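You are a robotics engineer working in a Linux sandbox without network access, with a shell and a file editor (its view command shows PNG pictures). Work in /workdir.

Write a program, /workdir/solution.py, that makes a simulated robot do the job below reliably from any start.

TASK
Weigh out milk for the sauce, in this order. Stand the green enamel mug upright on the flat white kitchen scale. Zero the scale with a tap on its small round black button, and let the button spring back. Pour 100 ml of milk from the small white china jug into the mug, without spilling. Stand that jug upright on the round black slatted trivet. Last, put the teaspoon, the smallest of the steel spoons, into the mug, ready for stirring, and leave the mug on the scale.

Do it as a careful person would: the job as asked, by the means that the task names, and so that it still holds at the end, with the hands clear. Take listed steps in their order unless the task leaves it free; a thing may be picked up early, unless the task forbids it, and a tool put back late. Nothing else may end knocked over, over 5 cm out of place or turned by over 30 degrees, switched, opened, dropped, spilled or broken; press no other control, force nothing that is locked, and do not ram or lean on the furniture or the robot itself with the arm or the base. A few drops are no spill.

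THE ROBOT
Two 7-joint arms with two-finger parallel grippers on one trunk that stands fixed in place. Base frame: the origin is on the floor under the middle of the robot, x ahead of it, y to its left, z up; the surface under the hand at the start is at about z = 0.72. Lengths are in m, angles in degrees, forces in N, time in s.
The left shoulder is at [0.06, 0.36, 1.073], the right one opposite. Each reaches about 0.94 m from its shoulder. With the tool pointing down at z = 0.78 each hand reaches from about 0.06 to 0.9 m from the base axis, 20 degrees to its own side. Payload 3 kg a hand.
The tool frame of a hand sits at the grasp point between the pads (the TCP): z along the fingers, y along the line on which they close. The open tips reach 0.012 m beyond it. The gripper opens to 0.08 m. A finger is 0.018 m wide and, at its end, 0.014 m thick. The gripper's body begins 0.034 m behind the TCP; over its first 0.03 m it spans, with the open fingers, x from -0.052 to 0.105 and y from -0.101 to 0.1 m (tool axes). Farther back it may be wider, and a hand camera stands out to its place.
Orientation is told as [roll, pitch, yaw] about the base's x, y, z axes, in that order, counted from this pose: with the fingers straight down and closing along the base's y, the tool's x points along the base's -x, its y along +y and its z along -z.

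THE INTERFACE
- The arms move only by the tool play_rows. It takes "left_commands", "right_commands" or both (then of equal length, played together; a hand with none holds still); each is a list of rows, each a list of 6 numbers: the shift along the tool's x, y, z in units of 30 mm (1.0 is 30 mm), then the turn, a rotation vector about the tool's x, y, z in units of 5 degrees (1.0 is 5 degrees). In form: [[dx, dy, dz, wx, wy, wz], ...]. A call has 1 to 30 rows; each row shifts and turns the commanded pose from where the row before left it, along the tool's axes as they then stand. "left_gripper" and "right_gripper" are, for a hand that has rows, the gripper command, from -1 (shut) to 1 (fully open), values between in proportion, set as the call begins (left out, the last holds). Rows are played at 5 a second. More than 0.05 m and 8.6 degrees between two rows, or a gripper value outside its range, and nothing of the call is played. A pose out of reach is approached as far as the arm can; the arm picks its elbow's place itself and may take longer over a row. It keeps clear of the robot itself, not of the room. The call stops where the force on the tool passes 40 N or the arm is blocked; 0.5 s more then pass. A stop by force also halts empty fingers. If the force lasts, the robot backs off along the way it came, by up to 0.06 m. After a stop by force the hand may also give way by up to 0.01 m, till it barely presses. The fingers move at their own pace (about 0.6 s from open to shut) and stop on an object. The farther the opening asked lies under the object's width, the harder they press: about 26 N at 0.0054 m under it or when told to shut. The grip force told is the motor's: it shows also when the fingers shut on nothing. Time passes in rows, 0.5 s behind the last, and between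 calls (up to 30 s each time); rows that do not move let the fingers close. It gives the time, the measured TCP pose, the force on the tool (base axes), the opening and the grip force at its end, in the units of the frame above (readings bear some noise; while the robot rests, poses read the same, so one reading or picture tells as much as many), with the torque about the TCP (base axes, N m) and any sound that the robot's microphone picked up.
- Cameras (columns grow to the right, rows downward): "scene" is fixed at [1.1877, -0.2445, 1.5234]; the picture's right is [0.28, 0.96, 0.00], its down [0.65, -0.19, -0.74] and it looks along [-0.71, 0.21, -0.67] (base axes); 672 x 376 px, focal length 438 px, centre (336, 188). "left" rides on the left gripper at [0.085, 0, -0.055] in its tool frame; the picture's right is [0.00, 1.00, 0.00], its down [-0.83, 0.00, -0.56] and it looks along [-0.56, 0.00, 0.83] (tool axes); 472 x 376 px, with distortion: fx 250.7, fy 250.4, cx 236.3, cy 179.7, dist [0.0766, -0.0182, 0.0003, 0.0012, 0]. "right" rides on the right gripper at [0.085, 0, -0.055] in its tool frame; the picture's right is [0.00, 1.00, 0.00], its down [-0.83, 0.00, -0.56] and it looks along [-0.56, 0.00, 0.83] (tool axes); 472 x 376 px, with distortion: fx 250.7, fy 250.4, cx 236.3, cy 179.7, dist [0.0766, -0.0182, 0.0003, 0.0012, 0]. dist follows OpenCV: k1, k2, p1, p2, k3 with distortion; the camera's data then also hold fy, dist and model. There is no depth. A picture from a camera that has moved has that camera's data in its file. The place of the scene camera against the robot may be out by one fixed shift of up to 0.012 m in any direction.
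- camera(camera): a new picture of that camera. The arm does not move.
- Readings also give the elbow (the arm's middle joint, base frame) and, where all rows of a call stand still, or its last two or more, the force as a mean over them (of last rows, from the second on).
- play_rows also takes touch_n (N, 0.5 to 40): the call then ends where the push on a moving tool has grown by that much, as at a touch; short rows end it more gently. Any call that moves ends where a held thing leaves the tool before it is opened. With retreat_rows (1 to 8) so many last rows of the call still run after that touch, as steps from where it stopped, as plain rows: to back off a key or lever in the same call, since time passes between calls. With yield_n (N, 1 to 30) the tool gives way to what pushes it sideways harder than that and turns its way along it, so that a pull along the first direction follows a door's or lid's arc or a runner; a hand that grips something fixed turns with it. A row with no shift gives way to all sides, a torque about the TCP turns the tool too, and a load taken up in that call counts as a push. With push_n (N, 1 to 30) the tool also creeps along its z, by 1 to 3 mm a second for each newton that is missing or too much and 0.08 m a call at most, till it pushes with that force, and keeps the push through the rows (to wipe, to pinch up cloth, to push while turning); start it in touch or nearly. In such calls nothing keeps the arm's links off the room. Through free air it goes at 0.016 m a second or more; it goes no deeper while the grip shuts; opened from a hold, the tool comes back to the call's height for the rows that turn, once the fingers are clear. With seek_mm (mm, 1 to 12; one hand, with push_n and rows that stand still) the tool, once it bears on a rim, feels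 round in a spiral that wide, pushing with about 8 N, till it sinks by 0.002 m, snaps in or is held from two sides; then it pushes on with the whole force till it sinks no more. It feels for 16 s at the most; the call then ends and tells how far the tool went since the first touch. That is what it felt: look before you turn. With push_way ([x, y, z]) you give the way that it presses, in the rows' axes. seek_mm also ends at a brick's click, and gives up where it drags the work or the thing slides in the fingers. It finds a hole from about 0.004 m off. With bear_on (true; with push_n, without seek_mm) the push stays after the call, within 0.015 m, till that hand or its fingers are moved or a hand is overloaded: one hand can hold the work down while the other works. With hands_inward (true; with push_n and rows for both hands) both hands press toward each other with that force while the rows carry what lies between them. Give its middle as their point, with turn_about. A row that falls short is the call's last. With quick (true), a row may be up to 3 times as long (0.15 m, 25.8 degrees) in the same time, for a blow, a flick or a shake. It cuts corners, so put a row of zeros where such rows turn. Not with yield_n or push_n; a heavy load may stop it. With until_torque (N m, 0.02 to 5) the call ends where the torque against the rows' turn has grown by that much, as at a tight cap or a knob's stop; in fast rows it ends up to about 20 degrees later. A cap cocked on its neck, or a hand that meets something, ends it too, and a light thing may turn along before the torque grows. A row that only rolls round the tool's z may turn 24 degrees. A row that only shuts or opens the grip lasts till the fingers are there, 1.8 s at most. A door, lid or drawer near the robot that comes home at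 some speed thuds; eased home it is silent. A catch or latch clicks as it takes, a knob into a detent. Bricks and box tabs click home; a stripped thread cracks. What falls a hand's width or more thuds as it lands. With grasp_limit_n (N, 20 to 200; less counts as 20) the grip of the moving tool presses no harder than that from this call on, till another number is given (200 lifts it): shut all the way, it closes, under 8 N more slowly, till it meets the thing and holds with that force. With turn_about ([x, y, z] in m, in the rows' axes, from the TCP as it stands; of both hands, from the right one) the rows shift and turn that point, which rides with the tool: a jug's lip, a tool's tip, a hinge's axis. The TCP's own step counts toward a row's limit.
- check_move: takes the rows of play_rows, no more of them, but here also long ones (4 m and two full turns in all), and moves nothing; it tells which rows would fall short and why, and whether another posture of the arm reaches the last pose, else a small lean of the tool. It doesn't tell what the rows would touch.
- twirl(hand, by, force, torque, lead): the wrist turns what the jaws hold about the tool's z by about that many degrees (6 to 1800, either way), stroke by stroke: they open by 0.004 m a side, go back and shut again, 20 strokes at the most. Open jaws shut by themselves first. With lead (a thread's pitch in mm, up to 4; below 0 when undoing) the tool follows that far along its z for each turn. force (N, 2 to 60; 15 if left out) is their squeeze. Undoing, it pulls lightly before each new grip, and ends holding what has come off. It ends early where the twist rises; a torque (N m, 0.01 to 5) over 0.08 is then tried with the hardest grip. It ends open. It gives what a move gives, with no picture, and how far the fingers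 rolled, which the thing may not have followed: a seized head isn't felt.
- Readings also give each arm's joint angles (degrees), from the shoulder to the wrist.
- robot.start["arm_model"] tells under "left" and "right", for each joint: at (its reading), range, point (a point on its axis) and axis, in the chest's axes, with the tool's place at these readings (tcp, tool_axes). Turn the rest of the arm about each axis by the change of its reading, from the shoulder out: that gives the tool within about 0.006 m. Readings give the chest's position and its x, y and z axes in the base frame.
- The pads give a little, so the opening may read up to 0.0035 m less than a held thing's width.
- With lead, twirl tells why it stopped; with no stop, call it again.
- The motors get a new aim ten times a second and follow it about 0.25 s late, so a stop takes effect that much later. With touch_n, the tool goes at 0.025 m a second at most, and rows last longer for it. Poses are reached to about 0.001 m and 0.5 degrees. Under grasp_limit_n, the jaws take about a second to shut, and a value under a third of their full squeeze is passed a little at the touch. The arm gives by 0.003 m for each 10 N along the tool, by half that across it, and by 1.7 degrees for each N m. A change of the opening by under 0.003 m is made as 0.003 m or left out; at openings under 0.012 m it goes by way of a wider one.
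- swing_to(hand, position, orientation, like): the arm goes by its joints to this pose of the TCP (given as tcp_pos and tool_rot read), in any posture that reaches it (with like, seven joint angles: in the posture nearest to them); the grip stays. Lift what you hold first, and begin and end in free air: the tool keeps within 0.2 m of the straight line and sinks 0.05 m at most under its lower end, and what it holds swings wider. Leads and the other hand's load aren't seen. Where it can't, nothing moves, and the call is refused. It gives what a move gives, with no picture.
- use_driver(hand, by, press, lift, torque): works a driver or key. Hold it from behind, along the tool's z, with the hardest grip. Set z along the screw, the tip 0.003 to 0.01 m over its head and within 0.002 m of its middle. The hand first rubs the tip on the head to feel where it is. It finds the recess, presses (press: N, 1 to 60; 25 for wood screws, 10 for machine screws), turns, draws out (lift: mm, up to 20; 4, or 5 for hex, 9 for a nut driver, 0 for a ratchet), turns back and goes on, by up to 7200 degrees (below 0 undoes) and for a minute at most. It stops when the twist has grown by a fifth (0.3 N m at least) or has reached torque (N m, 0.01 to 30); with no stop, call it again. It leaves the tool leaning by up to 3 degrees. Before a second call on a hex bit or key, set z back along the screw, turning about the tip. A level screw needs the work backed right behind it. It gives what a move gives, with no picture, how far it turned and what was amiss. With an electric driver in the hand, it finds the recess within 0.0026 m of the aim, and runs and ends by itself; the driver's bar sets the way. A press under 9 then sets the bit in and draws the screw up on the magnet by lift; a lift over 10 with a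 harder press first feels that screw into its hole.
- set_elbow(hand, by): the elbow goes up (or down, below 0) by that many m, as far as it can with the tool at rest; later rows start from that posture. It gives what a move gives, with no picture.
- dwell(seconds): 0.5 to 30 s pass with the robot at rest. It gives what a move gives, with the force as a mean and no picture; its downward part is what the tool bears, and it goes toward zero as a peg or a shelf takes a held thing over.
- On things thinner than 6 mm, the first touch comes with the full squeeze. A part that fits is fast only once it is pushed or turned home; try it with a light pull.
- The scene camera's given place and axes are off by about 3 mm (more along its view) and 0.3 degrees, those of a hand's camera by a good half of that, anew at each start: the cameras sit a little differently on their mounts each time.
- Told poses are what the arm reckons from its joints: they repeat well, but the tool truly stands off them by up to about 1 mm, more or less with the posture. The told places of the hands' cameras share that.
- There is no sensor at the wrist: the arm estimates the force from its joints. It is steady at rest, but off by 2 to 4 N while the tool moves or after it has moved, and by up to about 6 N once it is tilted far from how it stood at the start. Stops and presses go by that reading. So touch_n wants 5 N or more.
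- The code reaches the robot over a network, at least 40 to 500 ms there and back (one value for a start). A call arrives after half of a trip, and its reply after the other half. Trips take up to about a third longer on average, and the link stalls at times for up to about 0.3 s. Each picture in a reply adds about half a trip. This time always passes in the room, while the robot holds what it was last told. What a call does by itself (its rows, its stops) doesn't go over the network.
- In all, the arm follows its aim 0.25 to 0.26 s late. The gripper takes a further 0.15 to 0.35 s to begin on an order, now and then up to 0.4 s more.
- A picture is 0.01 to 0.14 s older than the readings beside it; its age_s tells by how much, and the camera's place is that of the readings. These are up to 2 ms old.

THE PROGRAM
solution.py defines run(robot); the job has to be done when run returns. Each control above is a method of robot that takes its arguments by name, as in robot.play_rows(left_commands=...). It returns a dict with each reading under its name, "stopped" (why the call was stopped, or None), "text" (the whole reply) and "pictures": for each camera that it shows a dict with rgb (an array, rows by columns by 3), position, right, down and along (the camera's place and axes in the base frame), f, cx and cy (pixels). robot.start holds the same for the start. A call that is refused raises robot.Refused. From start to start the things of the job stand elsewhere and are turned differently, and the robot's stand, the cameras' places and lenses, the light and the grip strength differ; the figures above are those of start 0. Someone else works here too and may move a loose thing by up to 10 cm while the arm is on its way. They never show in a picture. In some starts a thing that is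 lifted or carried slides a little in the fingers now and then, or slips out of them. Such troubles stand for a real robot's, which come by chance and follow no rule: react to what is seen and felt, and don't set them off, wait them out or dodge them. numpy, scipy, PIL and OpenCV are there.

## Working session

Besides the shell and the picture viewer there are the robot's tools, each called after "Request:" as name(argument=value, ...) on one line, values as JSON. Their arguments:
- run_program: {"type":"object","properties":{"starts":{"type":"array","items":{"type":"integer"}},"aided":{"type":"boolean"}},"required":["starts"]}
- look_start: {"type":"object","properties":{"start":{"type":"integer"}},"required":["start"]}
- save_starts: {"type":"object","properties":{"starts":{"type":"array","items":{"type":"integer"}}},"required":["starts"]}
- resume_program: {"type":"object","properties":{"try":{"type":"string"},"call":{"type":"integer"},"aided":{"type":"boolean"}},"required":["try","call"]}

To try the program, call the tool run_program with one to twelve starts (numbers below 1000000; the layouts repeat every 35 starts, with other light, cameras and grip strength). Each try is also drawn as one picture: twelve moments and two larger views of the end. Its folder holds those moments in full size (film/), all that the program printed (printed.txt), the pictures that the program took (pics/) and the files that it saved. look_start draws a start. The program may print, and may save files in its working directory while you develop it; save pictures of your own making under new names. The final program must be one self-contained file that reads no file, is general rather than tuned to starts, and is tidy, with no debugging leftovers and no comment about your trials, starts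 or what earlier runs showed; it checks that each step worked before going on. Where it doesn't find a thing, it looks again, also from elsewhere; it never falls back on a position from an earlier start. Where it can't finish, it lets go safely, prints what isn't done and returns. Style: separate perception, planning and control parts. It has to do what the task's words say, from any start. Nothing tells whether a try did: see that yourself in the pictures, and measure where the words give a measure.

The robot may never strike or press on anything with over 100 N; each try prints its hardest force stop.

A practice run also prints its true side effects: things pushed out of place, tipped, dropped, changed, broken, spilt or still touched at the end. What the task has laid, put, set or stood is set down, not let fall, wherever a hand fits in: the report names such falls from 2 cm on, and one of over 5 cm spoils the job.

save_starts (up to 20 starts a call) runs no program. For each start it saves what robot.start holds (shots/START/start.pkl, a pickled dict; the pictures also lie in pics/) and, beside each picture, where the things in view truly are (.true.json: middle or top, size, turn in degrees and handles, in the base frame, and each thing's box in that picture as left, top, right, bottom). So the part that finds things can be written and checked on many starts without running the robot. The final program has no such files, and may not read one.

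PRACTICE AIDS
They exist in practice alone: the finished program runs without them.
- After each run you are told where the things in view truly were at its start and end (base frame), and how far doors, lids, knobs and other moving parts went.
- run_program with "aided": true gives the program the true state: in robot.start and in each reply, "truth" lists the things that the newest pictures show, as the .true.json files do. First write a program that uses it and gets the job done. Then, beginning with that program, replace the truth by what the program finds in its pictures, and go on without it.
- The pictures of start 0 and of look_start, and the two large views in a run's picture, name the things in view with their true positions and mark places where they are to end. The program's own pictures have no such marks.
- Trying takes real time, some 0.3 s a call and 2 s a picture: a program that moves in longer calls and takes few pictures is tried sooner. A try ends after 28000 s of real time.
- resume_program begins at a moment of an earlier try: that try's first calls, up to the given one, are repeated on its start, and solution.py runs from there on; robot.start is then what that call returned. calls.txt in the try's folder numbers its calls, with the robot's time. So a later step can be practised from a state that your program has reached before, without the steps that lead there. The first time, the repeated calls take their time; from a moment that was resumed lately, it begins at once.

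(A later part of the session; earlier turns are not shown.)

View /workdir/view/b.png

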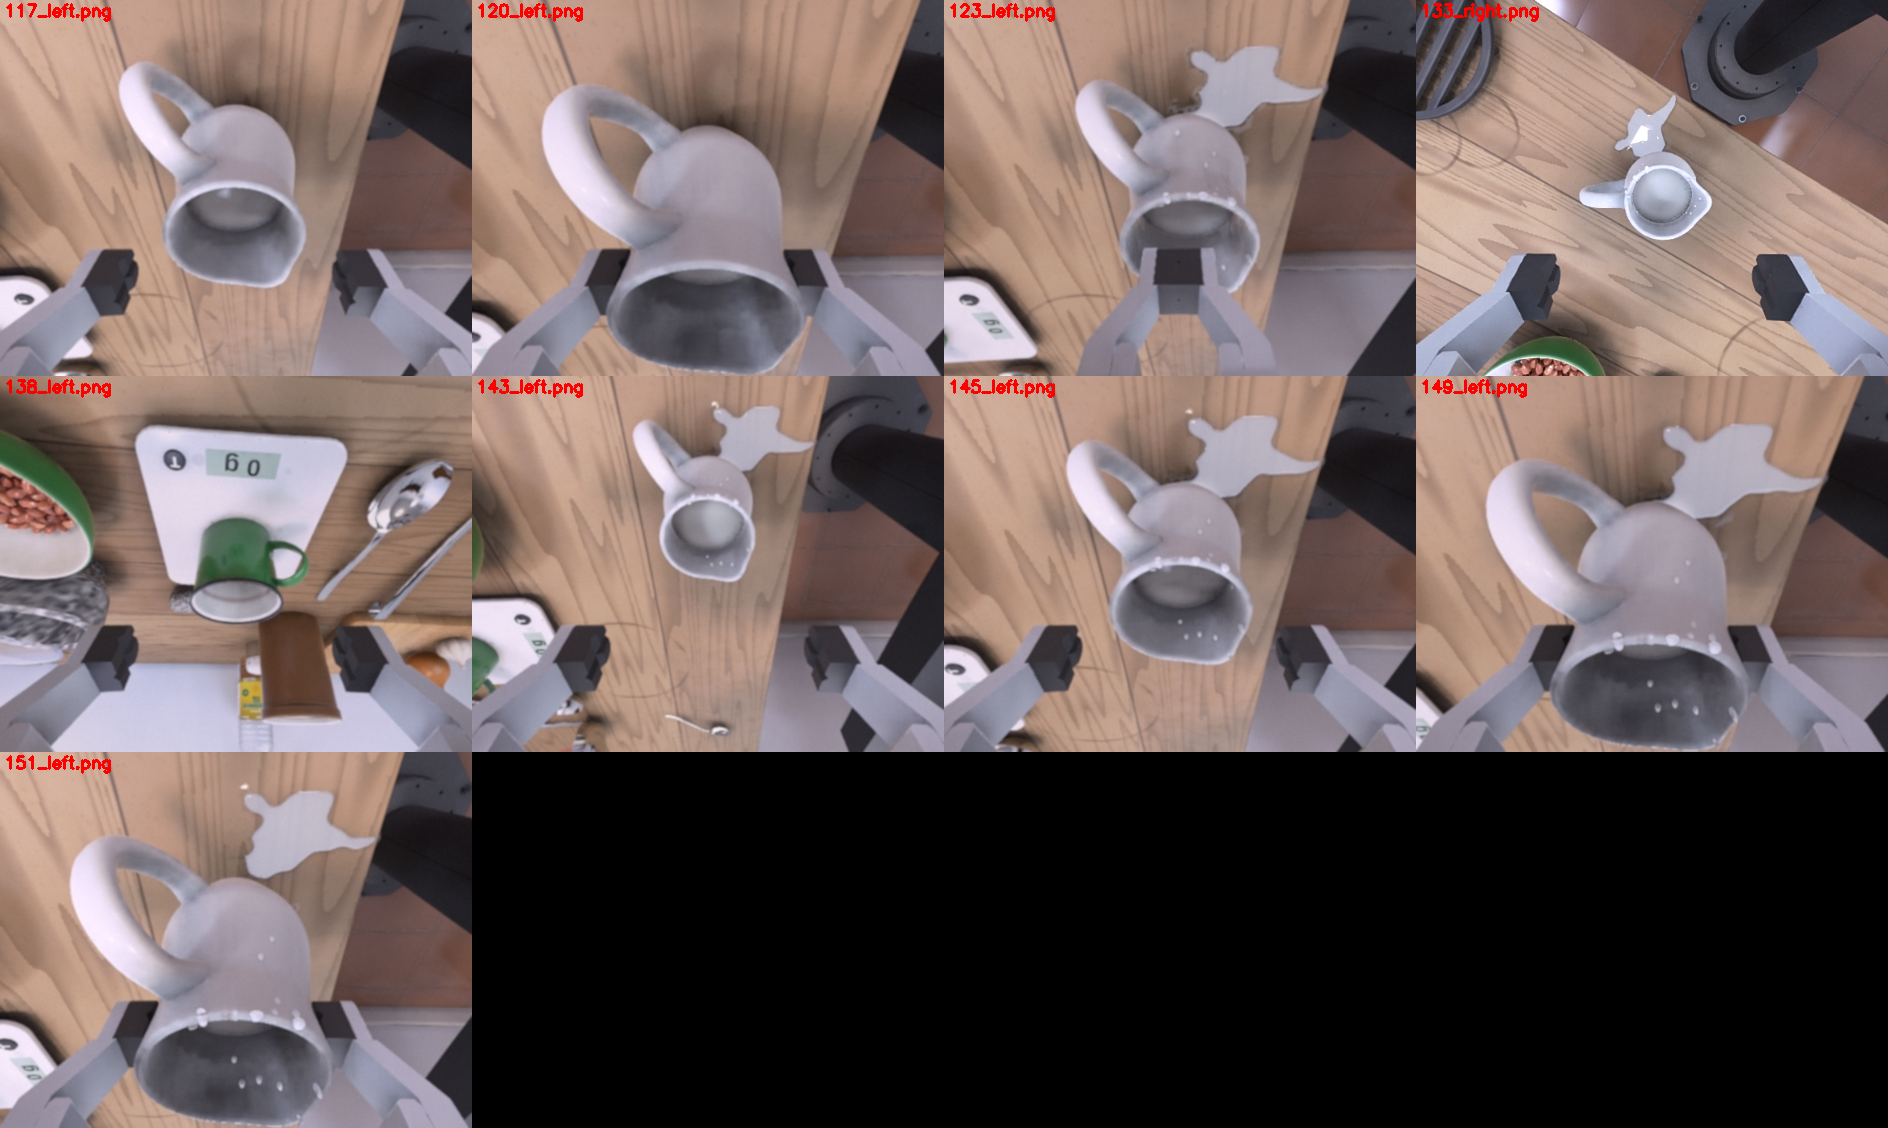

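```bash
cd /workdir; cmp solution.py dev/final_v5.py && echo same; grep -nE "open\(|pickle|truth|imwrite|\.save|print\(|TODO|XXX|debug" solution.py; echo ---; grep -nE "#" solution.py | grep -v "=====" | cut -c1-150; sed -n 1,40p solution.py
```

```text
same
1791:            print("Done:", name)
1799:                print(f"Trying again: {setback}.")
1996:        print(f"Stopped: {reason}. Not done: {'; '.join(job.steps)}.")
---
21:# Dimensions and geometry
26:MILK_GRAMS = 103  # 100 ml at 1.03 g/ml
29:MILK_LEVEL = 0.024  # of 100 ml in the mug
37:# Along the spoon: x, half width, height.
49:TOOL_AXES = np.diag([-1.0, 1.0, -1.0])  # the robot's tool axes in the hand's frame
184:# The solid parts of each thing that is carried, as points in its own frame.
192:# Discs (x, y, radius, height) that cover each thing, seen from above.
200:# Discs (radius, height over the thing's foot) that cover a carried thing and the hand, seen from below.
209:# Perception
227:        # Coolness, greenness and lightness; their differences do not depend on the light's colour.
344:# How tones rise from outside an outline to inside it: weights of coolness, greenness, lightness.
348:# An outline is that of some convex pieces, with the tone step across it, how deep inside that tone
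349:# is probed, and its share of the score. A beacon has pairs of points in and around a thing that
350:# serve from any side; tried on a grid of some spacing, it places the thing's anchor within the slack.
626:    LIFT = {"mug": 0.035, "jug": 0.035, "spoon": 0.02}  # the room left between a carried thing and the table
627:    CLEARANCE = 0.02  # and between it and whatever stands there
628:    LITTER = 0.03  # the height allowed for where the table does not show bare
736:    UNIT, BASELINE = 0.000217, -26  # of the glyphs' coordinates
737:    TEXT_WIDTH = 0.0515  # longer texts are shrunk to this
738:    # Each glyph's width and its strokes, as x, y, x, y, ...
788:        ink /= np.maximum(ndimage.uniform_filter1d(depth, 7), 0.7 * depth.max() + 1e-6)  # glare pales some signs
797:    # Least scores at which a fit is believed where the thing is expected, at which it is believed
798:    # anywhere else, and at which no better one is sought.
802:    GLIMPSED = {"mug": 0.2, "scale": 0.42, "trivet": 0.38}  # the same for a part that shows where it should
803:    HELD = {"mug": 0.36, "jug": 0.38}  # the same for a new hold in the fingers
864:# Planning
867:TRAVEL_HEIGHT = 1.0  # free moves of an empty hand begin and end this high
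868:HOVER = 0.10  # the height over its aim from which a hand takes a close look
869:CLUTTER_TOP = TABLE + 0.105  # the arm's links stay above this
870:# Spheres (x, y, z, radius) that enclose a hand and its wrist.
877:WRIST = len(HAND_SPHERES) - 2  # the first of the spheres behind the gripper
879:Option = namedtuple("Option", "cost path choice")  # a path of hand poses and what it stands for
881:# The hand's pose in the thing's frame before and after the fingers shut, and the widths that mean a hold.
883:Goal = namedtuple("Goal", "cost poses lets_go", defaults=[True])  # the thing's poses from its arrival on
976:        pillar_gap = (np.linalg.norm(beside, axis=2) - ARM_RADII[WRIST:]).min(1)  # to the other arm's base axis
1002:        self.failures = []  # plans that came to nothing; others like them cost more
1272:# The grips that will do for moving a thing from one place to another.
1324:SPOON_RELEASE = 0.018  # the opening that lets the spoon go in the mug's mouth
1354:# Control
1468:# A thing in a hand. Hold is the hand's pose in the thing's frame, and looks is that pose as the
1469:# camera has it; origin is where the thing was taken from.
1471:GENTLE = 0.04  # m/s at which things are lifted and lowered
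1477:    # Poses of the left hand, mirrored for the right one, from which the table is searched.
1480:    EASY = 6.5  # a haul that costs more is weighed against one with a stopover
1488:    # Looking
1566:    # Moving an empty hand
1608:    # Handling things
1640:        self.planner.failures.append(plan)  # till the fingers hold the thing
1770:    GRAMS_PER_DEGREE = 5.5  # the most that a degree of tilt lets out
1771:    RUN_ON = 2.0  # s for which milk goes on running at a steady tilt
1772:    CUT_OFF = 0.8  # s from a picture till tilting back has stopped the flow
1780:        self.blind_posts = []  # places from which the display could not be read
1950:                self.scene.missing.remove("spoon")  # it slipped out over the mug's mouth
1995:    except Exception as reason:  # whatever ends the job, the hands are still cleared
"""Weigh out milk: mug onto the scale, tare, pour 100 ml, jug onto the trivet, teaspoon into the mug.

A pose is [x, y, z, roll, pitch, yaw] in the base frame, in metres and degrees. A thing's frame
sits in the middle of its foot with z up; x points to the mug's handle, the jug's spout, the
spoon's bowl and away from the scale's display. The hand's frame sits at the TCP with z toward
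the wrist and the camera on its -x side.
"""
from collections import namedtuple
from contextlib import suppress
from functools import cache, partial
from itertools import product

import cv2
import numpy as np
from scipy import ndimage
from scipy.interpolate import CubicSpline, interp1d
from scipy.spatial import cKDTree
from scipy.spatial.transform import Rotation, Slerp

# ======================================================================================
# Dimensions and geometry
# ======================================================================================

SIDES = ("left", "right")
TABLE = 0.72
MILK_GRAMS = 103  # 100 ml at 1.03 g/ml

MUG_WALL, MUG_RIM, MUG_HEIGHT, MUG_FLOOR = 0.040, 0.043, 0.080, 0.003
MILK_LEVEL = 0.024  # of 100 ml in the mug
MUG_HANDLE = [(0.040, 0.066), (0.052, 0.070), (0.064, 0.067), (0.072, 0.057), (0.073, 0.047),
              (0.067, 0.035), (0.054, 0.026), (0.040, 0.023)]
JUG_PROFILE = [(0.028, 0.0), (0.0335, 0.016), (0.0375, 0.035), (0.0355, 0.052), (0.031, 0.070),
               (0.0295, 0.080), (0.030, 0.090), (0.031, 0.100)]
JUG_HANDLE = [(-0.030, 0.083), (-0.044, 0.087), (-0.058, 0.083), (-0.068, 0.074), (-0.071, 0.063),
              (-0.066, 0.048), (-0.053, 0.034), (-0.037, 0.029)]
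JUG_LIP = np.array([0.040, 0.0, 0.100])
# Along the spoon: x, half width, height.
SPOON_PROFILE = np.array([
    (-0.070, 0.0030, 0.001), (-0.066, 0.0045, 0.001), (-0.045, 0.0040, 0.003), (-0.010, 0.0028, 0.009),
    (0.015, 0.0022, 0.013), (0.023, 0.0030, 0.012), (0.028, 0.0085, 0.012), (0.036, 0.0128, 0.012),
```

Request:
run_program(starts=[1071,1072,1073,1074,1075,1076,1077,1078,1079,1080,1081,1083])

```text
start 1071: the program ran to its end; ended at 416 s after 211 calls; force stops 0; side effects: none; picture: runs/055_start1071/film.png
truly, at the start (base frame, m): enamel mug middle [0.422, 0.163, 0.76], turned -25.0 degrees; kitchen scale pan top [0.643, 0.195, 0.738], turned -90.0 degrees; kitchen scale tare button middle [0.539, 0.14, 0.739], slid to -0.0 (shut 0.0, open 0.002); milk jug middle [0.299, 0.032, 0.77], turned -91.0 degrees; trivet top [0.316, -0.23, 0.738], turned -141.0 degrees; teaspoon middle [0.374, 0.521, 0.727], turned 71.0 degrees; ladle middle [0.66, 0.45, 0.764], turned 180.0 degrees; groundnut bowl middle [0.575, 0.0, 0.754], turned 180.0 degrees; mortar middle [0.725, -0.025, 0.765], turned 180.0 degrees; serving spoon middle [0.66, 0.35, 0.731], turned 180.0 degrees; salt dish middle [0.685, -0.17, 0.743], turned 180.0 degrees; kitchen scale middle [0.625, 0.195, 0.729], turned -90.0 degrees
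truly, at the end (base frame, m): enamel mug middle [0.629, 0.211, 0.778], turned 117.0 degrees; kitchen scale pan top [0.643, 0.195, 0.738], turned -90.0 degrees; kitchen scale tare button middle [0.539, 0.14, 0.739], slid to -0.0 (shut 0.0, open 0.002); milk jug middle [0.355, -0.209, 0.788], turned 30.0 degrees; trivet top [0.316, -0.23, 0.738], turned -141.0 degrees; teaspoon middle [0.625, 0.186, 0.795], turned 62.0 degrees; ladle middle [0.66, 0.45, 0.764], turned 180.0 degrees; front left ring knob middle [0.567, -0.605, 0.767], turned to 0.0 degrees (shut 0.0, open 160.0)
truly, parts that move: kitchen scale tare button slides from 0 (shut) to 2 (open) mm: -0 at the start, -0 to -0 on the way, -0 at the end; front left ring knob turns from 0 (shut) to 160 (open) degrees: 0 at the start, 0 to 0 on the way, 0 at the end; dial turns from 0 (shut) to 355 (open) degrees: 0 at the start, 0 to 0 on the way, 0 at the end
Done: stand the mug on the scale
Done: zero the scale
Done: pour 100 ml of milk
Done: stand the jug on the trivet
Trying again: the spoon is not in view.
Done: put the teaspoon into the mug
Done: see that all is in place

start 1072: the program ran to its end; ended at 428 s after 215 calls; force stops 1, the hardest at 40 N; side effects: none; picture: runs/055_start1072/film.png
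truly, at the start (base frame, m): enamel mug middle [0.304, 0.15, 0.76], turned 22.0 degrees; kitchen scale pan top [0.643, 0.095, 0.738], turned -90.0 degrees; kitchen scale tare button middle [0.539, 0.04, 0.739], slid to -0.0 (shut 0.0, open 0.002); milk jug middle [0.323, -0.026, 0.77], turned 129.0 degrees; trivet top [0.366, -0.469, 0.738], turned 174.0 degrees; teaspoon middle [0.385, 0.398, 0.727], turned 130.0 degrees; groundnut bowl middle [0.575, -0.1, 0.754], turned 180.0 degrees; ladle middle [0.66, 0.35, 0.764], turned 180.0 degrees; mortar middle [0.725, -0.125, 0.765], turned 180.0 degrees; salt dish middle [0.685, -0.27, 0.743], turned 180.0 degrees; serving spoon middle [0.66, 0.25, 0.731], turned 180.0 degrees; kitchen scale middle [0.625, 0.095, 0.729], turned -90.0 degrees
truly, at the end (base frame, m): enamel mug middle [0.631, 0.109, 0.778], turned 113.0 degrees; kitchen scale pan top [0.643, 0.095, 0.738], turned -90.0 degrees; kitchen scale tare button middle [0.539, 0.04, 0.739], slid to -0.0 (shut 0.0, open 0.002); milk jug middle [0.377, -0.473, 0.788], turned -31.0 degrees; trivet top [0.366, -0.469, 0.738], turned 174.0 degrees; teaspoon middle [0.621, 0.089, 0.796], turned 41.0 degrees; trivet middle [0.366, -0.469, 0.729], turned 174.0 degrees
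truly, parts that move: kitchen scale tare button slides from 0 (shut) to 2 (open) mm: -0 at the start, -0 to -0 on the way, -0 at the end; dial turns from 0 (shut) to 355 (open) degrees: 0 at the start, 0 to 0 on the way, 0 at the end
Done: stand the mug on the scale
Done: zero the scale
Done: pour 100 ml of milk
Done: stand the jug on the trivet
Trying again: the spoon slipped out.
Done: put the teaspoon into the mug
Done: see that all is in place

start 1073: the program ran to its end; ended at 455 s after 227 calls; force stops 0; side effects: none; picture: runs/055_start1073/film.png
truly, at the start (base frame, m): enamel mug middle [0.383, 0.238, 0.76], turned 105.0 degrees; kitchen scale pan top [0.643, 0.195, 0.738], turned -90.0 degrees; kitchen scale tare button middle [0.539, 0.14, 0.739], slid to -0.0 (shut 0.0, open 0.002); milk jug middle [0.428, -0.22, 0.77], turned 161.0 degrees; trivet top [0.385, -0.414, 0.738], turned 38.0 degrees; teaspoon middle [0.378, 0.458, 0.727], turned 5.0 degrees; groundnut bowl middle [0.575, 0.0, 0.754], turned 180.0 degrees; ladle middle [0.66, 0.45, 0.764], turned 180.0 degrees; serving spoon middle [0.66, 0.35, 0.731], turned 180.0 degrees; kitchen scale middle [0.625, 0.195, 0.729], turned -90.0 degrees; mortar middle [0.725, -0.025, 0.765], turned 180.0 degrees; salt dish middle [0.685, -0.17, 0.743], turned 180.0 degrees
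truly, at the end (base frame, m): enamel mug middle [0.63, 0.209, 0.778], turned 118.0 degrees; kitchen scale pan top [0.643, 0.195, 0.738], turned -90.0 degrees; kitchen scale tare button middle [0.539, 0.14, 0.739], slid to -0.0 (shut 0.0, open 0.002); milk jug middle [0.394, -0.427, 0.788], turned -60.0 degrees; trivet top [0.385, -0.414, 0.738], turned 38.0 degrees; teaspoon middle [0.62, 0.192, 0.796], turned 20.0 degrees; trivet middle [0.385, -0.414, 0.729], turned 38.0 degrees; ladle middle [0.66, 0.45, 0.764], turned 180.0 degrees; front left ring knob middle [0.567, -0.605, 0.767], turned to 0.0 degrees (shut 0.0, open 160.0)
truly, parts that move: kitchen scale tare button slides from 0 (shut) to 2 (open) mm: -0 at the start, -0 to -0 on the way, -0 at the end; front left ring knob turns from 0 (shut) to 160 (open) degrees: 0 at the start, 0 to 0 on the way, 0 at the end; dial turns from 0 (shut) to 355 (open) degrees: 0 at the start, 0 to 0 on the way, 0 at the end; back left ring knob turns from 0 (shut) to 160 (open) degrees: 0 at the start, 0 to 0 on the way, 0 at the end
Trying again: the mug is not where it was.
Trying again: the mug is not where it was.
Done: stand the mug on the scale
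Done: zero the scale
Done: pour 100 ml of milk
Done: stand the jug on the trivet
Done: put the teaspoon into the mug
Done: see that all is in place

start 1074: the program ran to its end; ended at 434 s after 221 calls; force stops 0; side effects: none; picture: runs/055_start1074/film.png
truly, at the start (base frame, m): enamel mug middle [0.261, 0.101, 0.76], turned -113.0 degrees; kitchen scale pan top [0.643, 0.195, 0.738], turned -90.0 degrees; kitchen scale tare button middle [0.539, 0.14, 0.739], slid to -0.0 (shut 0.0, open 0.002); milk jug middle [0.363, -0.053, 0.77], turned -56.0 degrees; trivet top [0.411, -0.271, 0.738], turned 151.0 degrees; teaspoon middle [0.464, 0.211, 0.727], turned 70.0 degrees; serving spoon middle [0.66, 0.35, 0.731], turned 180.0 degrees; kitchen scale middle [0.625, 0.195, 0.729], turned -90.0 degrees; ladle middle [0.66, 0.45, 0.764], turned 180.0 degrees; groundnut bowl middle [0.575, 0.0, 0.754], turned 180.0 degrees; mortar middle [0.725, -0.025, 0.765], turned 180.0 degrees; salt dish middle [0.685, -0.17, 0.743], turned 180.0 degrees; pestle middle [0.775, 0.18, 0.739], turned -85.0 degrees; trivet middle [0.411, -0.271, 0.729], turned 151.0 degrees; bowl of boiled managu middle [0.655, -0.35, 0.76], turned 180.0 degrees
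truly, at the end (base frame, m): enamel mug middle [0.631, 0.208, 0.778], turned 118.0 degrees; kitchen scale pan top [0.643, 0.195, 0.738], turned -90.0 degrees; kitchen scale tare button middle [0.539, 0.14, 0.739], slid to -0.0 (shut 0.0, open 0.002); milk jug middle [0.399, -0.288, 0.788], turned -120.0 degrees; trivet top [0.411, -0.271, 0.738], turned 151.0 degrees; teaspoon middle [0.629, 0.181, 0.795], turned 55.0 degrees; trivet middle [0.411, -0.271, 0.729], turned 151.0 degrees; ladle middle [0.66, 0.45, 0.764], turned 180.0 degrees; front left ring knob middle [0.567, -0.605, 0.767], turned to 0.0 degrees (shut 0.0, open 160.0)
truly, parts that move: kitchen scale tare button slides from 0 (shut) to 2 (open) mm: -0 at the start, -0 to -0 on the way, -0 at the end; front left ring knob turns from 0 (shut) to 160 (open) degrees: 0 at the start, 0 to 0 on the way, 0 at the end; dial turns from 0 (shut) to 355 (open) degrees: 0 at the start, 0 to 0 on the way, 0 at the end
Done: stand the mug on the scale
Done: zero the scale
Done: pour 100 ml of milk
Done: stand the jug on the trivet
Trying again: the spoon slipped out.
Done: put the teaspoon into the mug
Done: see that all is in place

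start 1075: the program ran to its end; ended at 523 s after 260 calls; force stops 0; side effects: none; picture: runs/055_start1075/film.png
truly, at the start (base frame, m): enamel mug middle [0.344, 0.096, 0.76], turned -28.0 degrees; kitchen scale pan top [0.643, 0.195, 0.738], turned -90.0 degrees; kitchen scale tare button middle [0.539, 0.14, 0.739], slid to -0.0 (shut 0.0, open 0.002); milk jug middle [0.294, -0.169, 0.77], turned -168.0 degrees; trivet top [0.318, -0.333, 0.738], turned -178.0 degrees; teaspoon middle [0.288, 0.536, 0.727], turned 0.0 degrees; ladle middle [0.66, 0.45, 0.764], turned 180.0 degrees; serving spoon middle [0.66, 0.35, 0.731], turned 180.0 degrees; groundnut bowl middle [0.575, 0.0, 0.754], turned 180.0 degrees; kitchen scale middle [0.625, 0.195, 0.729], turned -90.0 degrees
truly, at the end (base frame, m): enamel mug middle [0.636, 0.21, 0.778], turned 118.0 degrees; kitchen scale pan top [0.643, 0.195, 0.738], turned -90.0 degrees; kitchen scale tare button middle [0.539, 0.14, 0.739], slid to -0.0 (shut 0.0, open 0.002); milk jug middle [0.323, -0.304, 0.788], turned 0.0 degrees; trivet top [0.318, -0.333, 0.738], turned -178.0 degrees; teaspoon middle [0.626, 0.196, 0.796], turned -1.0 degrees; trivet middle [0.318, -0.333, 0.729], turned -178.0 degrees; ladle middle [0.66, 0.45, 0.764], turned 180.0 degrees; front left ring knob middle [0.567, -0.605, 0.767], turned to 0.0 degrees (shut 0.0, open 160.0)
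truly, parts that move: kitchen scale tare button slides from 0 (shut) to 2 (open) mm: -0 at the start, -0 to -0 on the way, -0 at the end; front left ring knob turns from 0 (shut) to 160 (open) degrees: 0 at the start, 0 to 0 on the way, 0 at the end; dial turns from 0 (shut) to 355 (open) degrees: 0 at the start, 0 to 0 on the way, 0 at the end
Done: stand the mug on the scale
Trying again: the scale is not in view.
Done: zero the scale
Done: pour 100 ml of milk
Done: stand the jug on the trivet
Done: put the teaspoon into the mug
Trying again: the jug is not in view.
Stopped: cannot find the jug. Not done: see that all is in place.

start 1076: the program ran to its end; ended at 321 s after 193 calls; force stops 0; side effects: none; picture: runs/055_start1076/film.png
truly, at the start (base frame, m): enamel mug middle [0.363, 0.08, 0.76], turned 73.0 degrees; kitchen scale pan top [0.643, 0.145, 0.738], turned -90.0 degrees; kitchen scale tare button middle [0.539, 0.09, 0.739], slid to -0.0 (shut 0.0, open 0.002); milk jug middle [0.396, -0.08, 0.77], turned 97.0 degrees; trivet top [0.389, -0.308, 0.738], turned -88.0 degrees; teaspoon middle [0.371, 0.227, 0.727], turned 154.0 degrees; mortar middle [0.725, -0.075, 0.765], turned 180.0 degrees; groundnut bowl middle [0.575, -0.05, 0.754], turned 180.0 degrees; salt dish middle [0.685, -0.22, 0.743], turned 180.0 degrees; serving spoon middle [0.66, 0.3, 0.731], turned 180.0 degrees; kitchen scale middle [0.625, 0.145, 0.729], turned -90.0 degrees; ladle middle [0.66, 0.4, 0.764], turned 180.0 degrees; bowl of boiled managu middle [0.655, -0.4, 0.76], turned 180.0 degrees
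truly, at the end (base frame, m): enamel mug middle [0.63, 0.161, 0.778], turned 117.0 degrees; kitchen scale pan top [0.643, 0.145, 0.738], turned -90.0 degrees; kitchen scale tare button middle [0.539, 0.09, 0.739], slid to -0.0 (shut 0.0, open 0.002); milk jug middle [0.395, -0.284, 0.788], turned 0.0 degrees; trivet top [0.389, -0.308, 0.738], turned -88.0 degrees; teaspoon middle [0.633, 0.133, 0.795], turned 78.0 degrees; trivet middle [0.389, -0.308, 0.729], turned -88.0 degrees; ladle middle [0.66, 0.4, 0.764], turned 180.0 degrees
truly, parts that move: kitchen scale tare button slides from 0 (shut) to 2 (open) mm: -0 at the start, -0 to -0 on the way, -0 at the end; dial turns from 0 (shut) to 355 (open) degrees: 0 at the start, 0 to 0 on the way, 0 at the end; front left ring knob turns from 0 (shut) to 160 (open) degrees: 0 at the start, 0 to 0 on the way, 0 at the end
Done: stand the mug on the scale
Done: zero the scale
Done: pour 100 ml of milk
Done: stand the jug on the trivet
Done: put the teaspoon into the mug
Done: see that all is in place

start 1077: the program ran to its end; ended at 387 s after 214 calls; force stops 0; side effects: none; picture: runs/055_start1077/film.png
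truly, at the start (base frame, m): enamel mug middle [0.489, 0.115, 0.76], turned -142.0 degrees; kitchen scale pan top [0.843, 0.145, 0.738], turned -90.0 degrees; kitchen scale tare button middle [0.739, 0.09, 0.739], slid to -0.0 (shut 0.0, open 0.002); milk jug middle [0.459, -0.219, 0.77], turned 58.0 degrees; trivet top [0.583, -0.476, 0.738], turned -18.0 degrees; teaspoon middle [0.528, 0.484, 0.727], turned 142.0 degrees; groundnut bowl middle [0.775, -0.05, 0.754], turned 180.0 degrees
truly, at the end (base frame, m): enamel mug middle [0.813, 0.162, 0.778], turned 124.0 degrees; kitchen scale pan top [0.843, 0.145, 0.738], turned -90.0 degrees; kitchen scale tare button middle [0.739, 0.09, 0.739], slid to -0.0 (shut 0.0, open 0.002); milk jug middle [0.601, -0.475, 0.788], turned 0.0 degrees; teaspoon middle [0.83, 0.138, 0.794], turned 140.0 degrees
truly, parts that move: kitchen scale tare button slides from 0 (shut) to 2 (open) mm: -0 at the start, -0 to -0 on the way, -0 at the end; dial turns from 0 (shut) to 355 (open) degrees: 0 at the start, 0 to 0 on the way, 0 at the end; front left ring knob turns from 0 (shut) to 160 (open) degrees: 0 at the start, 0 to 0 on the way, 0 at the end
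Done: stand the mug on the scale
Done: zero the scale
Done: pour 100 ml of milk
Done: stand the jug on the trivet
Done: put the teaspoon into the mug
Done: see that all is in place

start 1078: the program ran to its end; ended at 555 s after 302 calls; force stops 0; side effects: none; picture: runs/055_start1078/film.png
truly, at the start (base frame, m): enamel mug middle [0.405, -0.05, 0.76], turned -39.0 degrees; kitchen scale pan top [0.643, 0.145, 0.738], turned -90.0 degrees; kitchen scale tare button middle [0.539, 0.09, 0.739], slid to -0.0 (shut 0.0, open 0.002); milk jug middle [0.254, 0.008, 0.77], turned -115.0 degrees; trivet top [0.361, -0.34, 0.738], turned 36.0 degrees; teaspoon middle [0.409, 0.41, 0.727], turned -31.0 degrees; ladle middle [0.66, 0.4, 0.764], turned 180.0 degrees; serving spoon middle [0.66, 0.3, 0.731], turned 180.0 degrees; groundnut bowl middle [0.575, -0.05, 0.754], turned 180.0 degrees; mortar middle [0.725, -0.075, 0.765], turned 180.0 degrees; kitchen scale middle [0.625, 0.145, 0.729], turned -90.0 degrees; salt dish middle [0.685, -0.22, 0.743], turned 180.0 degrees
truly, at the end (base frame, m): enamel mug middle [0.627, 0.158, 0.778], turned 124.0 degrees; kitchen scale pan top [0.643, 0.145, 0.738], turned -90.0 degrees; kitchen scale tare button middle [0.539, 0.09, 0.739], slid to -0.0 (shut 0.0, open 0.002); milk jug middle [0.375, -0.347, 0.788], turned -30.0 degrees; teaspoon middle [0.62, 0.138, 0.795], turned 40.0 degrees; trivet middle [0.361, -0.34, 0.729], turned 36.0 degrees; ladle middle [0.66, 0.4, 0.764], turned 180.0 degrees
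truly, parts that move: kitchen scale tare button slides from 0 (shut) to 2 (open) mm: -0 at the start, -0 to -0 on the way, -0 at the end; dial turns from 0 (shut) to 355 (open) degrees: 0 at the start, 0 to 0 on the way, 0 at the end
Done: stand the mug on the scale
Trying again: the mug is not in view.
Done: zero the scale
Done: pour 100 ml of milk
Trying again: the jug slipped out.
Done: stand the jug on the trivet
Done: put the teaspoon into the mug
Done: see that all is in place

start 1079: the program ran to its end; ended at 380 s after 212 calls; force stops 0; side effects: none; picture: runs/055_start1079/film.png
truly, at the start (base frame, m): enamel mug middle [0.453, 0.32, 0.76], turned -89.0 degrees; kitchen scale pan top [0.643, 0.195, 0.738], turned -90.0 degrees; kitchen scale tare button middle [0.539, 0.14, 0.739], slid to -0.0 (shut 0.0, open 0.002); milk jug middle [0.391, -0.037, 0.77], turned 125.0 degrees; trivet top [0.362, -0.236, 0.738], turned -4.0 degrees; teaspoon middle [0.284, 0.442, 0.727], turned 23.0 degrees; groundnut bowl middle [0.575, 0.0, 0.754], turned 180.0 degrees; mortar middle [0.725, -0.025, 0.765], turned 180.0 degrees; ladle middle [0.66, 0.45, 0.764], turned 180.0 degrees; kitchen scale middle [0.625, 0.195, 0.729], turned -90.0 degrees; salt dish middle [0.685, -0.17, 0.743], turned 180.0 degrees; serving spoon middle [0.66, 0.35, 0.731], turned 180.0 degrees; pestle middle [0.775, 0.18, 0.739], turned -85.0 degrees
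truly, at the end (base frame, m): enamel mug middle [0.63, 0.208, 0.778], turned 119.0 degrees; kitchen scale pan top [0.643, 0.195, 0.738], turned -90.0 degrees; kitchen scale tare button middle [0.539, 0.14, 0.739], slid to -0.0 (shut 0.0, open 0.002); milk jug middle [0.378, -0.235, 0.788], turned 0.0 degrees; teaspoon middle [0.622, 0.195, 0.795], turned 3.0 degrees; ladle middle [0.66, 0.45, 0.764], turned 180.0 degrees
truly, parts that move: kitchen scale tare button slides from 0 (shut) to 2 (open) mm: -0 at the start, -0 to -0 on the way, -0 at the end; front left ring knob turns from 0 (shut) to 160 (open) degrees: 0 at the start, 0 to 0 on the way, 0 at the end; dial turns from 0 (shut) to 355 (open) degrees: 0 at the start, 0 to 0 on the way, 0 at the end
Done: stand the mug on the scale
Done: zero the scale
Done: pour 100 ml of milk
Done: stand the jug on the trivet
Done: put the teaspoon into the mug
Done: see that all is in place

start 1080: the program ran to its end; ended at 435 s after 225 calls; force stops 0; side effects: none; picture: runs/055_start1080/film.png
truly, at the start (base frame, m): enamel mug middle [0.475, 0.15, 0.76], turned -75.0 degrees; kitchen scale pan top [0.693, 0.145, 0.738], turned -90.0 degrees; kitchen scale tare button middle [0.589, 0.09, 0.739], slid to -0.0 (shut 0.0, open 0.002); milk jug middle [0.346, -0.002, 0.77], turned -46.0 degrees; trivet top [0.346, -0.23, 0.738], turned 102.0 degrees; teaspoon middle [0.428, 0.441, 0.727], turned -102.0 degrees; ladle middle [0.71, 0.4, 0.764], turned 180.0 degrees; serving spoon middle [0.71, 0.3, 0.731], turned 180.0 degrees; kitchen scale middle [0.675, 0.145, 0.729], turned -90.0 degrees; groundnut bowl middle [0.625, -0.05, 0.754], turned 180.0 degrees; trivet middle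 [0.346, -0.23, 0.729], turned 102.0 degrees
truly, at the end (base frame, m): enamel mug middle [0.678, 0.156, 0.778], turned 117.0 degrees; kitchen scale pan top [0.693, 0.145, 0.738], turned -90.0 degrees; kitchen scale tare button middle [0.589, 0.09, 0.739], slid to -0.0 (shut 0.0, open 0.002); milk jug middle [0.361, -0.231, 0.788], turned 0.0 degrees; teaspoon middle [0.693, 0.154, 0.794], turned -116.0 degrees
truly, parts that move: kitchen scale tare button slides from 0 (shut) to 2 (open) mm: -0 at the start, -0 to -0 on the way, -0 at the end; dial turns from 0 (shut) to 355 (open) degrees: 0 at the start, 0 to 0 on the way, 0 at the end
Done: stand the mug on the scale
Done: zero the scale
Done: pour 100 ml of milk
Done: stand the jug on the trivet
Trying again: the spoon is not where it was.
Done: put the teaspoon into the mug
Done: see that all is in place

start 1081: the program ran to its end; ended at 414 s after 226 calls; force stops 0; side effects: none; picture: runs/055_start1081/film.png
truly, at the start (base frame, m): enamel mug middle [0.454, 0.044, 0.76], turned 86.0 degrees; kitchen scale pan top [0.693, 0.145, 0.738], turned -90.0 degrees; kitchen scale tare button middle [0.589, 0.09, 0.739], slid to -0.0 (shut 0.0, open 0.002); milk jug middle [0.318, -0.037, 0.77], turned 15.0 degrees; trivet top [0.417, -0.477, 0.738], turned 162.0 degrees; teaspoon middle [0.318, 0.446, 0.727], turned 1.0 degrees; ladle middle [0.71, 0.4, 0.764], turned 180.0 degrees; groundnut bowl middle [0.625, -0.05, 0.754], turned 180.0 degrees; serving spoon middle [0.71, 0.3, 0.731], turned 180.0 degrees; salt dish middle [0.735, -0.22, 0.743], turned 180.0 degrees; mortar middle [0.775, -0.075, 0.765], turned 180.0 degrees; bowl of boiled managu middle [0.705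, -0.4, 0.76], turned 180.0 degrees; kitchen scale middle [0.675, 0.145, 0.729], turned -90.0 degrees; trivet middle [0.417, -0.477, 0.729], turned 162.0 degrees
truly, at the end (base frame, m): enamel mug middle [0.679, 0.159, 0.778], turned 119.0 degrees; kitchen scale pan top [0.693, 0.145, 0.738], turned -90.0 degrees; kitchen scale tare button middle [0.589, 0.09, 0.739], slid to -0.0 (shut 0.0, open 0.002); milk jug middle [0.415, -0.492, 0.788], turned -90.0 degrees; trivet top [0.417, -0.477, 0.738], turned 162.0 degrees; teaspoon middle [0.671, 0.133, 0.797], turned 40.0 degrees; trivet middle [0.417, -0.477, 0.729], turned 162.0 degrees
truly, parts that move: kitchen scale tare button slides from 0 (shut) to 2 (open) mm: -0 at the start, -0 to -0 on the way, -0 at the end; dial turns from 0 (shut) to 355 (open) degrees: 0 at the start, 0 to 0 on the way, 0 at the end; front left ring knob turns from 0 (shut) to 160 (open) degrees: 0 at the start, 0 to 0 on the way, 0 at the end
Done: stand the mug on the scale
Done: zero the scale
Done: pour 100 ml of milk
Done: stand the jug on the trivet
Done: put the teaspoon into the mug
Done: see that all is in place

start 1083: the program ran to its end; ended at 328 s after 191 calls; force stops 0; side effects: none; picture: runs/055_start1083/film.png
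truly, at the start (base frame, m): enamel mug middle [0.518, 0.165, 0.76], turned -43.0 degrees; kitchen scale pan top [0.743, 0.145, 0.738], turned -90.0 degrees; kitchen scale tare button middle [0.639, 0.09, 0.739], slid to -0.0 (shut 0.0, open 0.002); milk jug middle [0.488, 0.003, 0.77], turned -42.0 degrees; trivet top [0.495, -0.332, 0.738], turned -76.0 degrees; teaspoon middle [0.362, 0.42, 0.727], turned -63.0 degrees; groundnut bowl middle [0.675, -0.05, 0.754], turned 180.0 degrees; mortar middle [0.825, -0.075, 0.765], turned 180.0 degrees; salt dish middle [0.785, -0.22, 0.743], turned 180.0 degrees; ladle middle [0.76, 0.4, 0.764], turned 180.0 degrees; bowl of boiled managu middle [0.755, -0.4, 0.76], turned 180.0 degrees; trivet middle [0.495, -0.332, 0.729], turned -76.0 degrees; serving spoon middle [0.76, 0.3, 0.731], turned 180.0 degrees; kitchen scale middle [0.725, 0.145, 0.729], turned -90.0 degrees
truly, at the end (base frame, m): enamel mug middle [0.728, 0.156, 0.778], turned 126.0 degrees; kitchen scale pan top [0.743, 0.145, 0.738], turned -90.0 degrees; kitchen scale tare button middle [0.639, 0.09, 0.739], slid to -0.0 (shut 0.0, open 0.002); milk jug middle [0.493, -0.302, 0.788], turned 30.0 degrees; teaspoon middle [0.752, 0.144, 0.794], turned 178.0 degrees; trivet middle [0.495, -0.332, 0.729], turned -76.0 degrees
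truly, parts that move: kitchen scale tare button slides from 0 (shut) to 2 (open) mm: -0 at the start, -0 to -0 on the way, -0 at the end; dial turns from 0 (shut) to 355 (open) degrees: 0 at the start, 0 to 0 on the way, 0 at the end; front left ring knob turns from 0 (shut) to 160 (open) degrees: 0 at the start, 0 to 0 on the way, 0 at the end
Done: stand the mug on the scale
Done: zero the scale
Done: pour 100 ml of milk
Done: stand the jug on the trivet
Done: put the teaspoon into the mug
Done: see that all is in place
```

```bash
cd /workdir; cmp solution.py dev/final_v5.py && echo same; cd dev; OMP_NUM_THREADS=1 python t_milk.py 055_ 2>&1 | tail -14; ls ../runs/055_start1075/pics | grep png | tail -22 | tr '\n' ' '
```

```text
same
055_start1071 [140, 0, 2, 11, 22, 36, 50, 65, 80, 91, 97, 101, 103, 127]
055_start1072 [140, 0, 3, 12, 23, 36, 50, 66, 83, 92, 98, 101, 102, 126]
055_start1073 [0, 140, 0, 3, 13, 24, 38, 52, 68, 83, 93, 97, 99, 101, 102, 127]
055_start1074 [140, 0, 2, 12, 23, 36, 51, 66, 82, 92, 97, 99, 101, 102, 126]
055_start1075 [140, 0, 2, 9, 20, 33, 46, 62, 77, 88, 94, 98, 101, 102, 126]
055_start1076 [140, 0, 2, 8, 20, 31, 46, 60, 77, 87, 93, 96, 100, 102, 126]
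055_start1077 [0, 140, 0, 2, 11, 22, 35, 49, 64, 81, 90, 95, 99, 101, 102, 126]
055_start1078 [140, 144, 140, 0, 2, 9, 19, 32, 46, 62, 78, 88, 95, 99, 100, 101, 102, 104, 128]
055_start1079 [0, 140, 0, 2, 8, 19, 31, 45, 60, 76, 86, 92, 97, 100, 125]
055_start1080 [0, 140, 0, 5, 16, 27, 40, 56, 72, 86, 93, 97, 100, 102, 103, 127]
055_start1081 [0, 140, 0, 2, 10, 21, 34, 48, 63, 79, 89, 95, 98, 100, 101, 102, 103, 127]
055_start1083 [140, 0, 3, 11, 22, 35, 49, 65, 80, 90, 95, 99, 101, 102, 126]
216_left.png 222_left.png 224_left.png 232_left.png 233_left.png 234_right.png 242_left.png 247_left.png 255_right.png 256_right.png 261_right.png 266_right.png 269_left.png 270_right.png 272_left.png 275_right.png 279_left.png 282_right.png 285_left.png 288_right.png 292_left.png 295_right.png 
```

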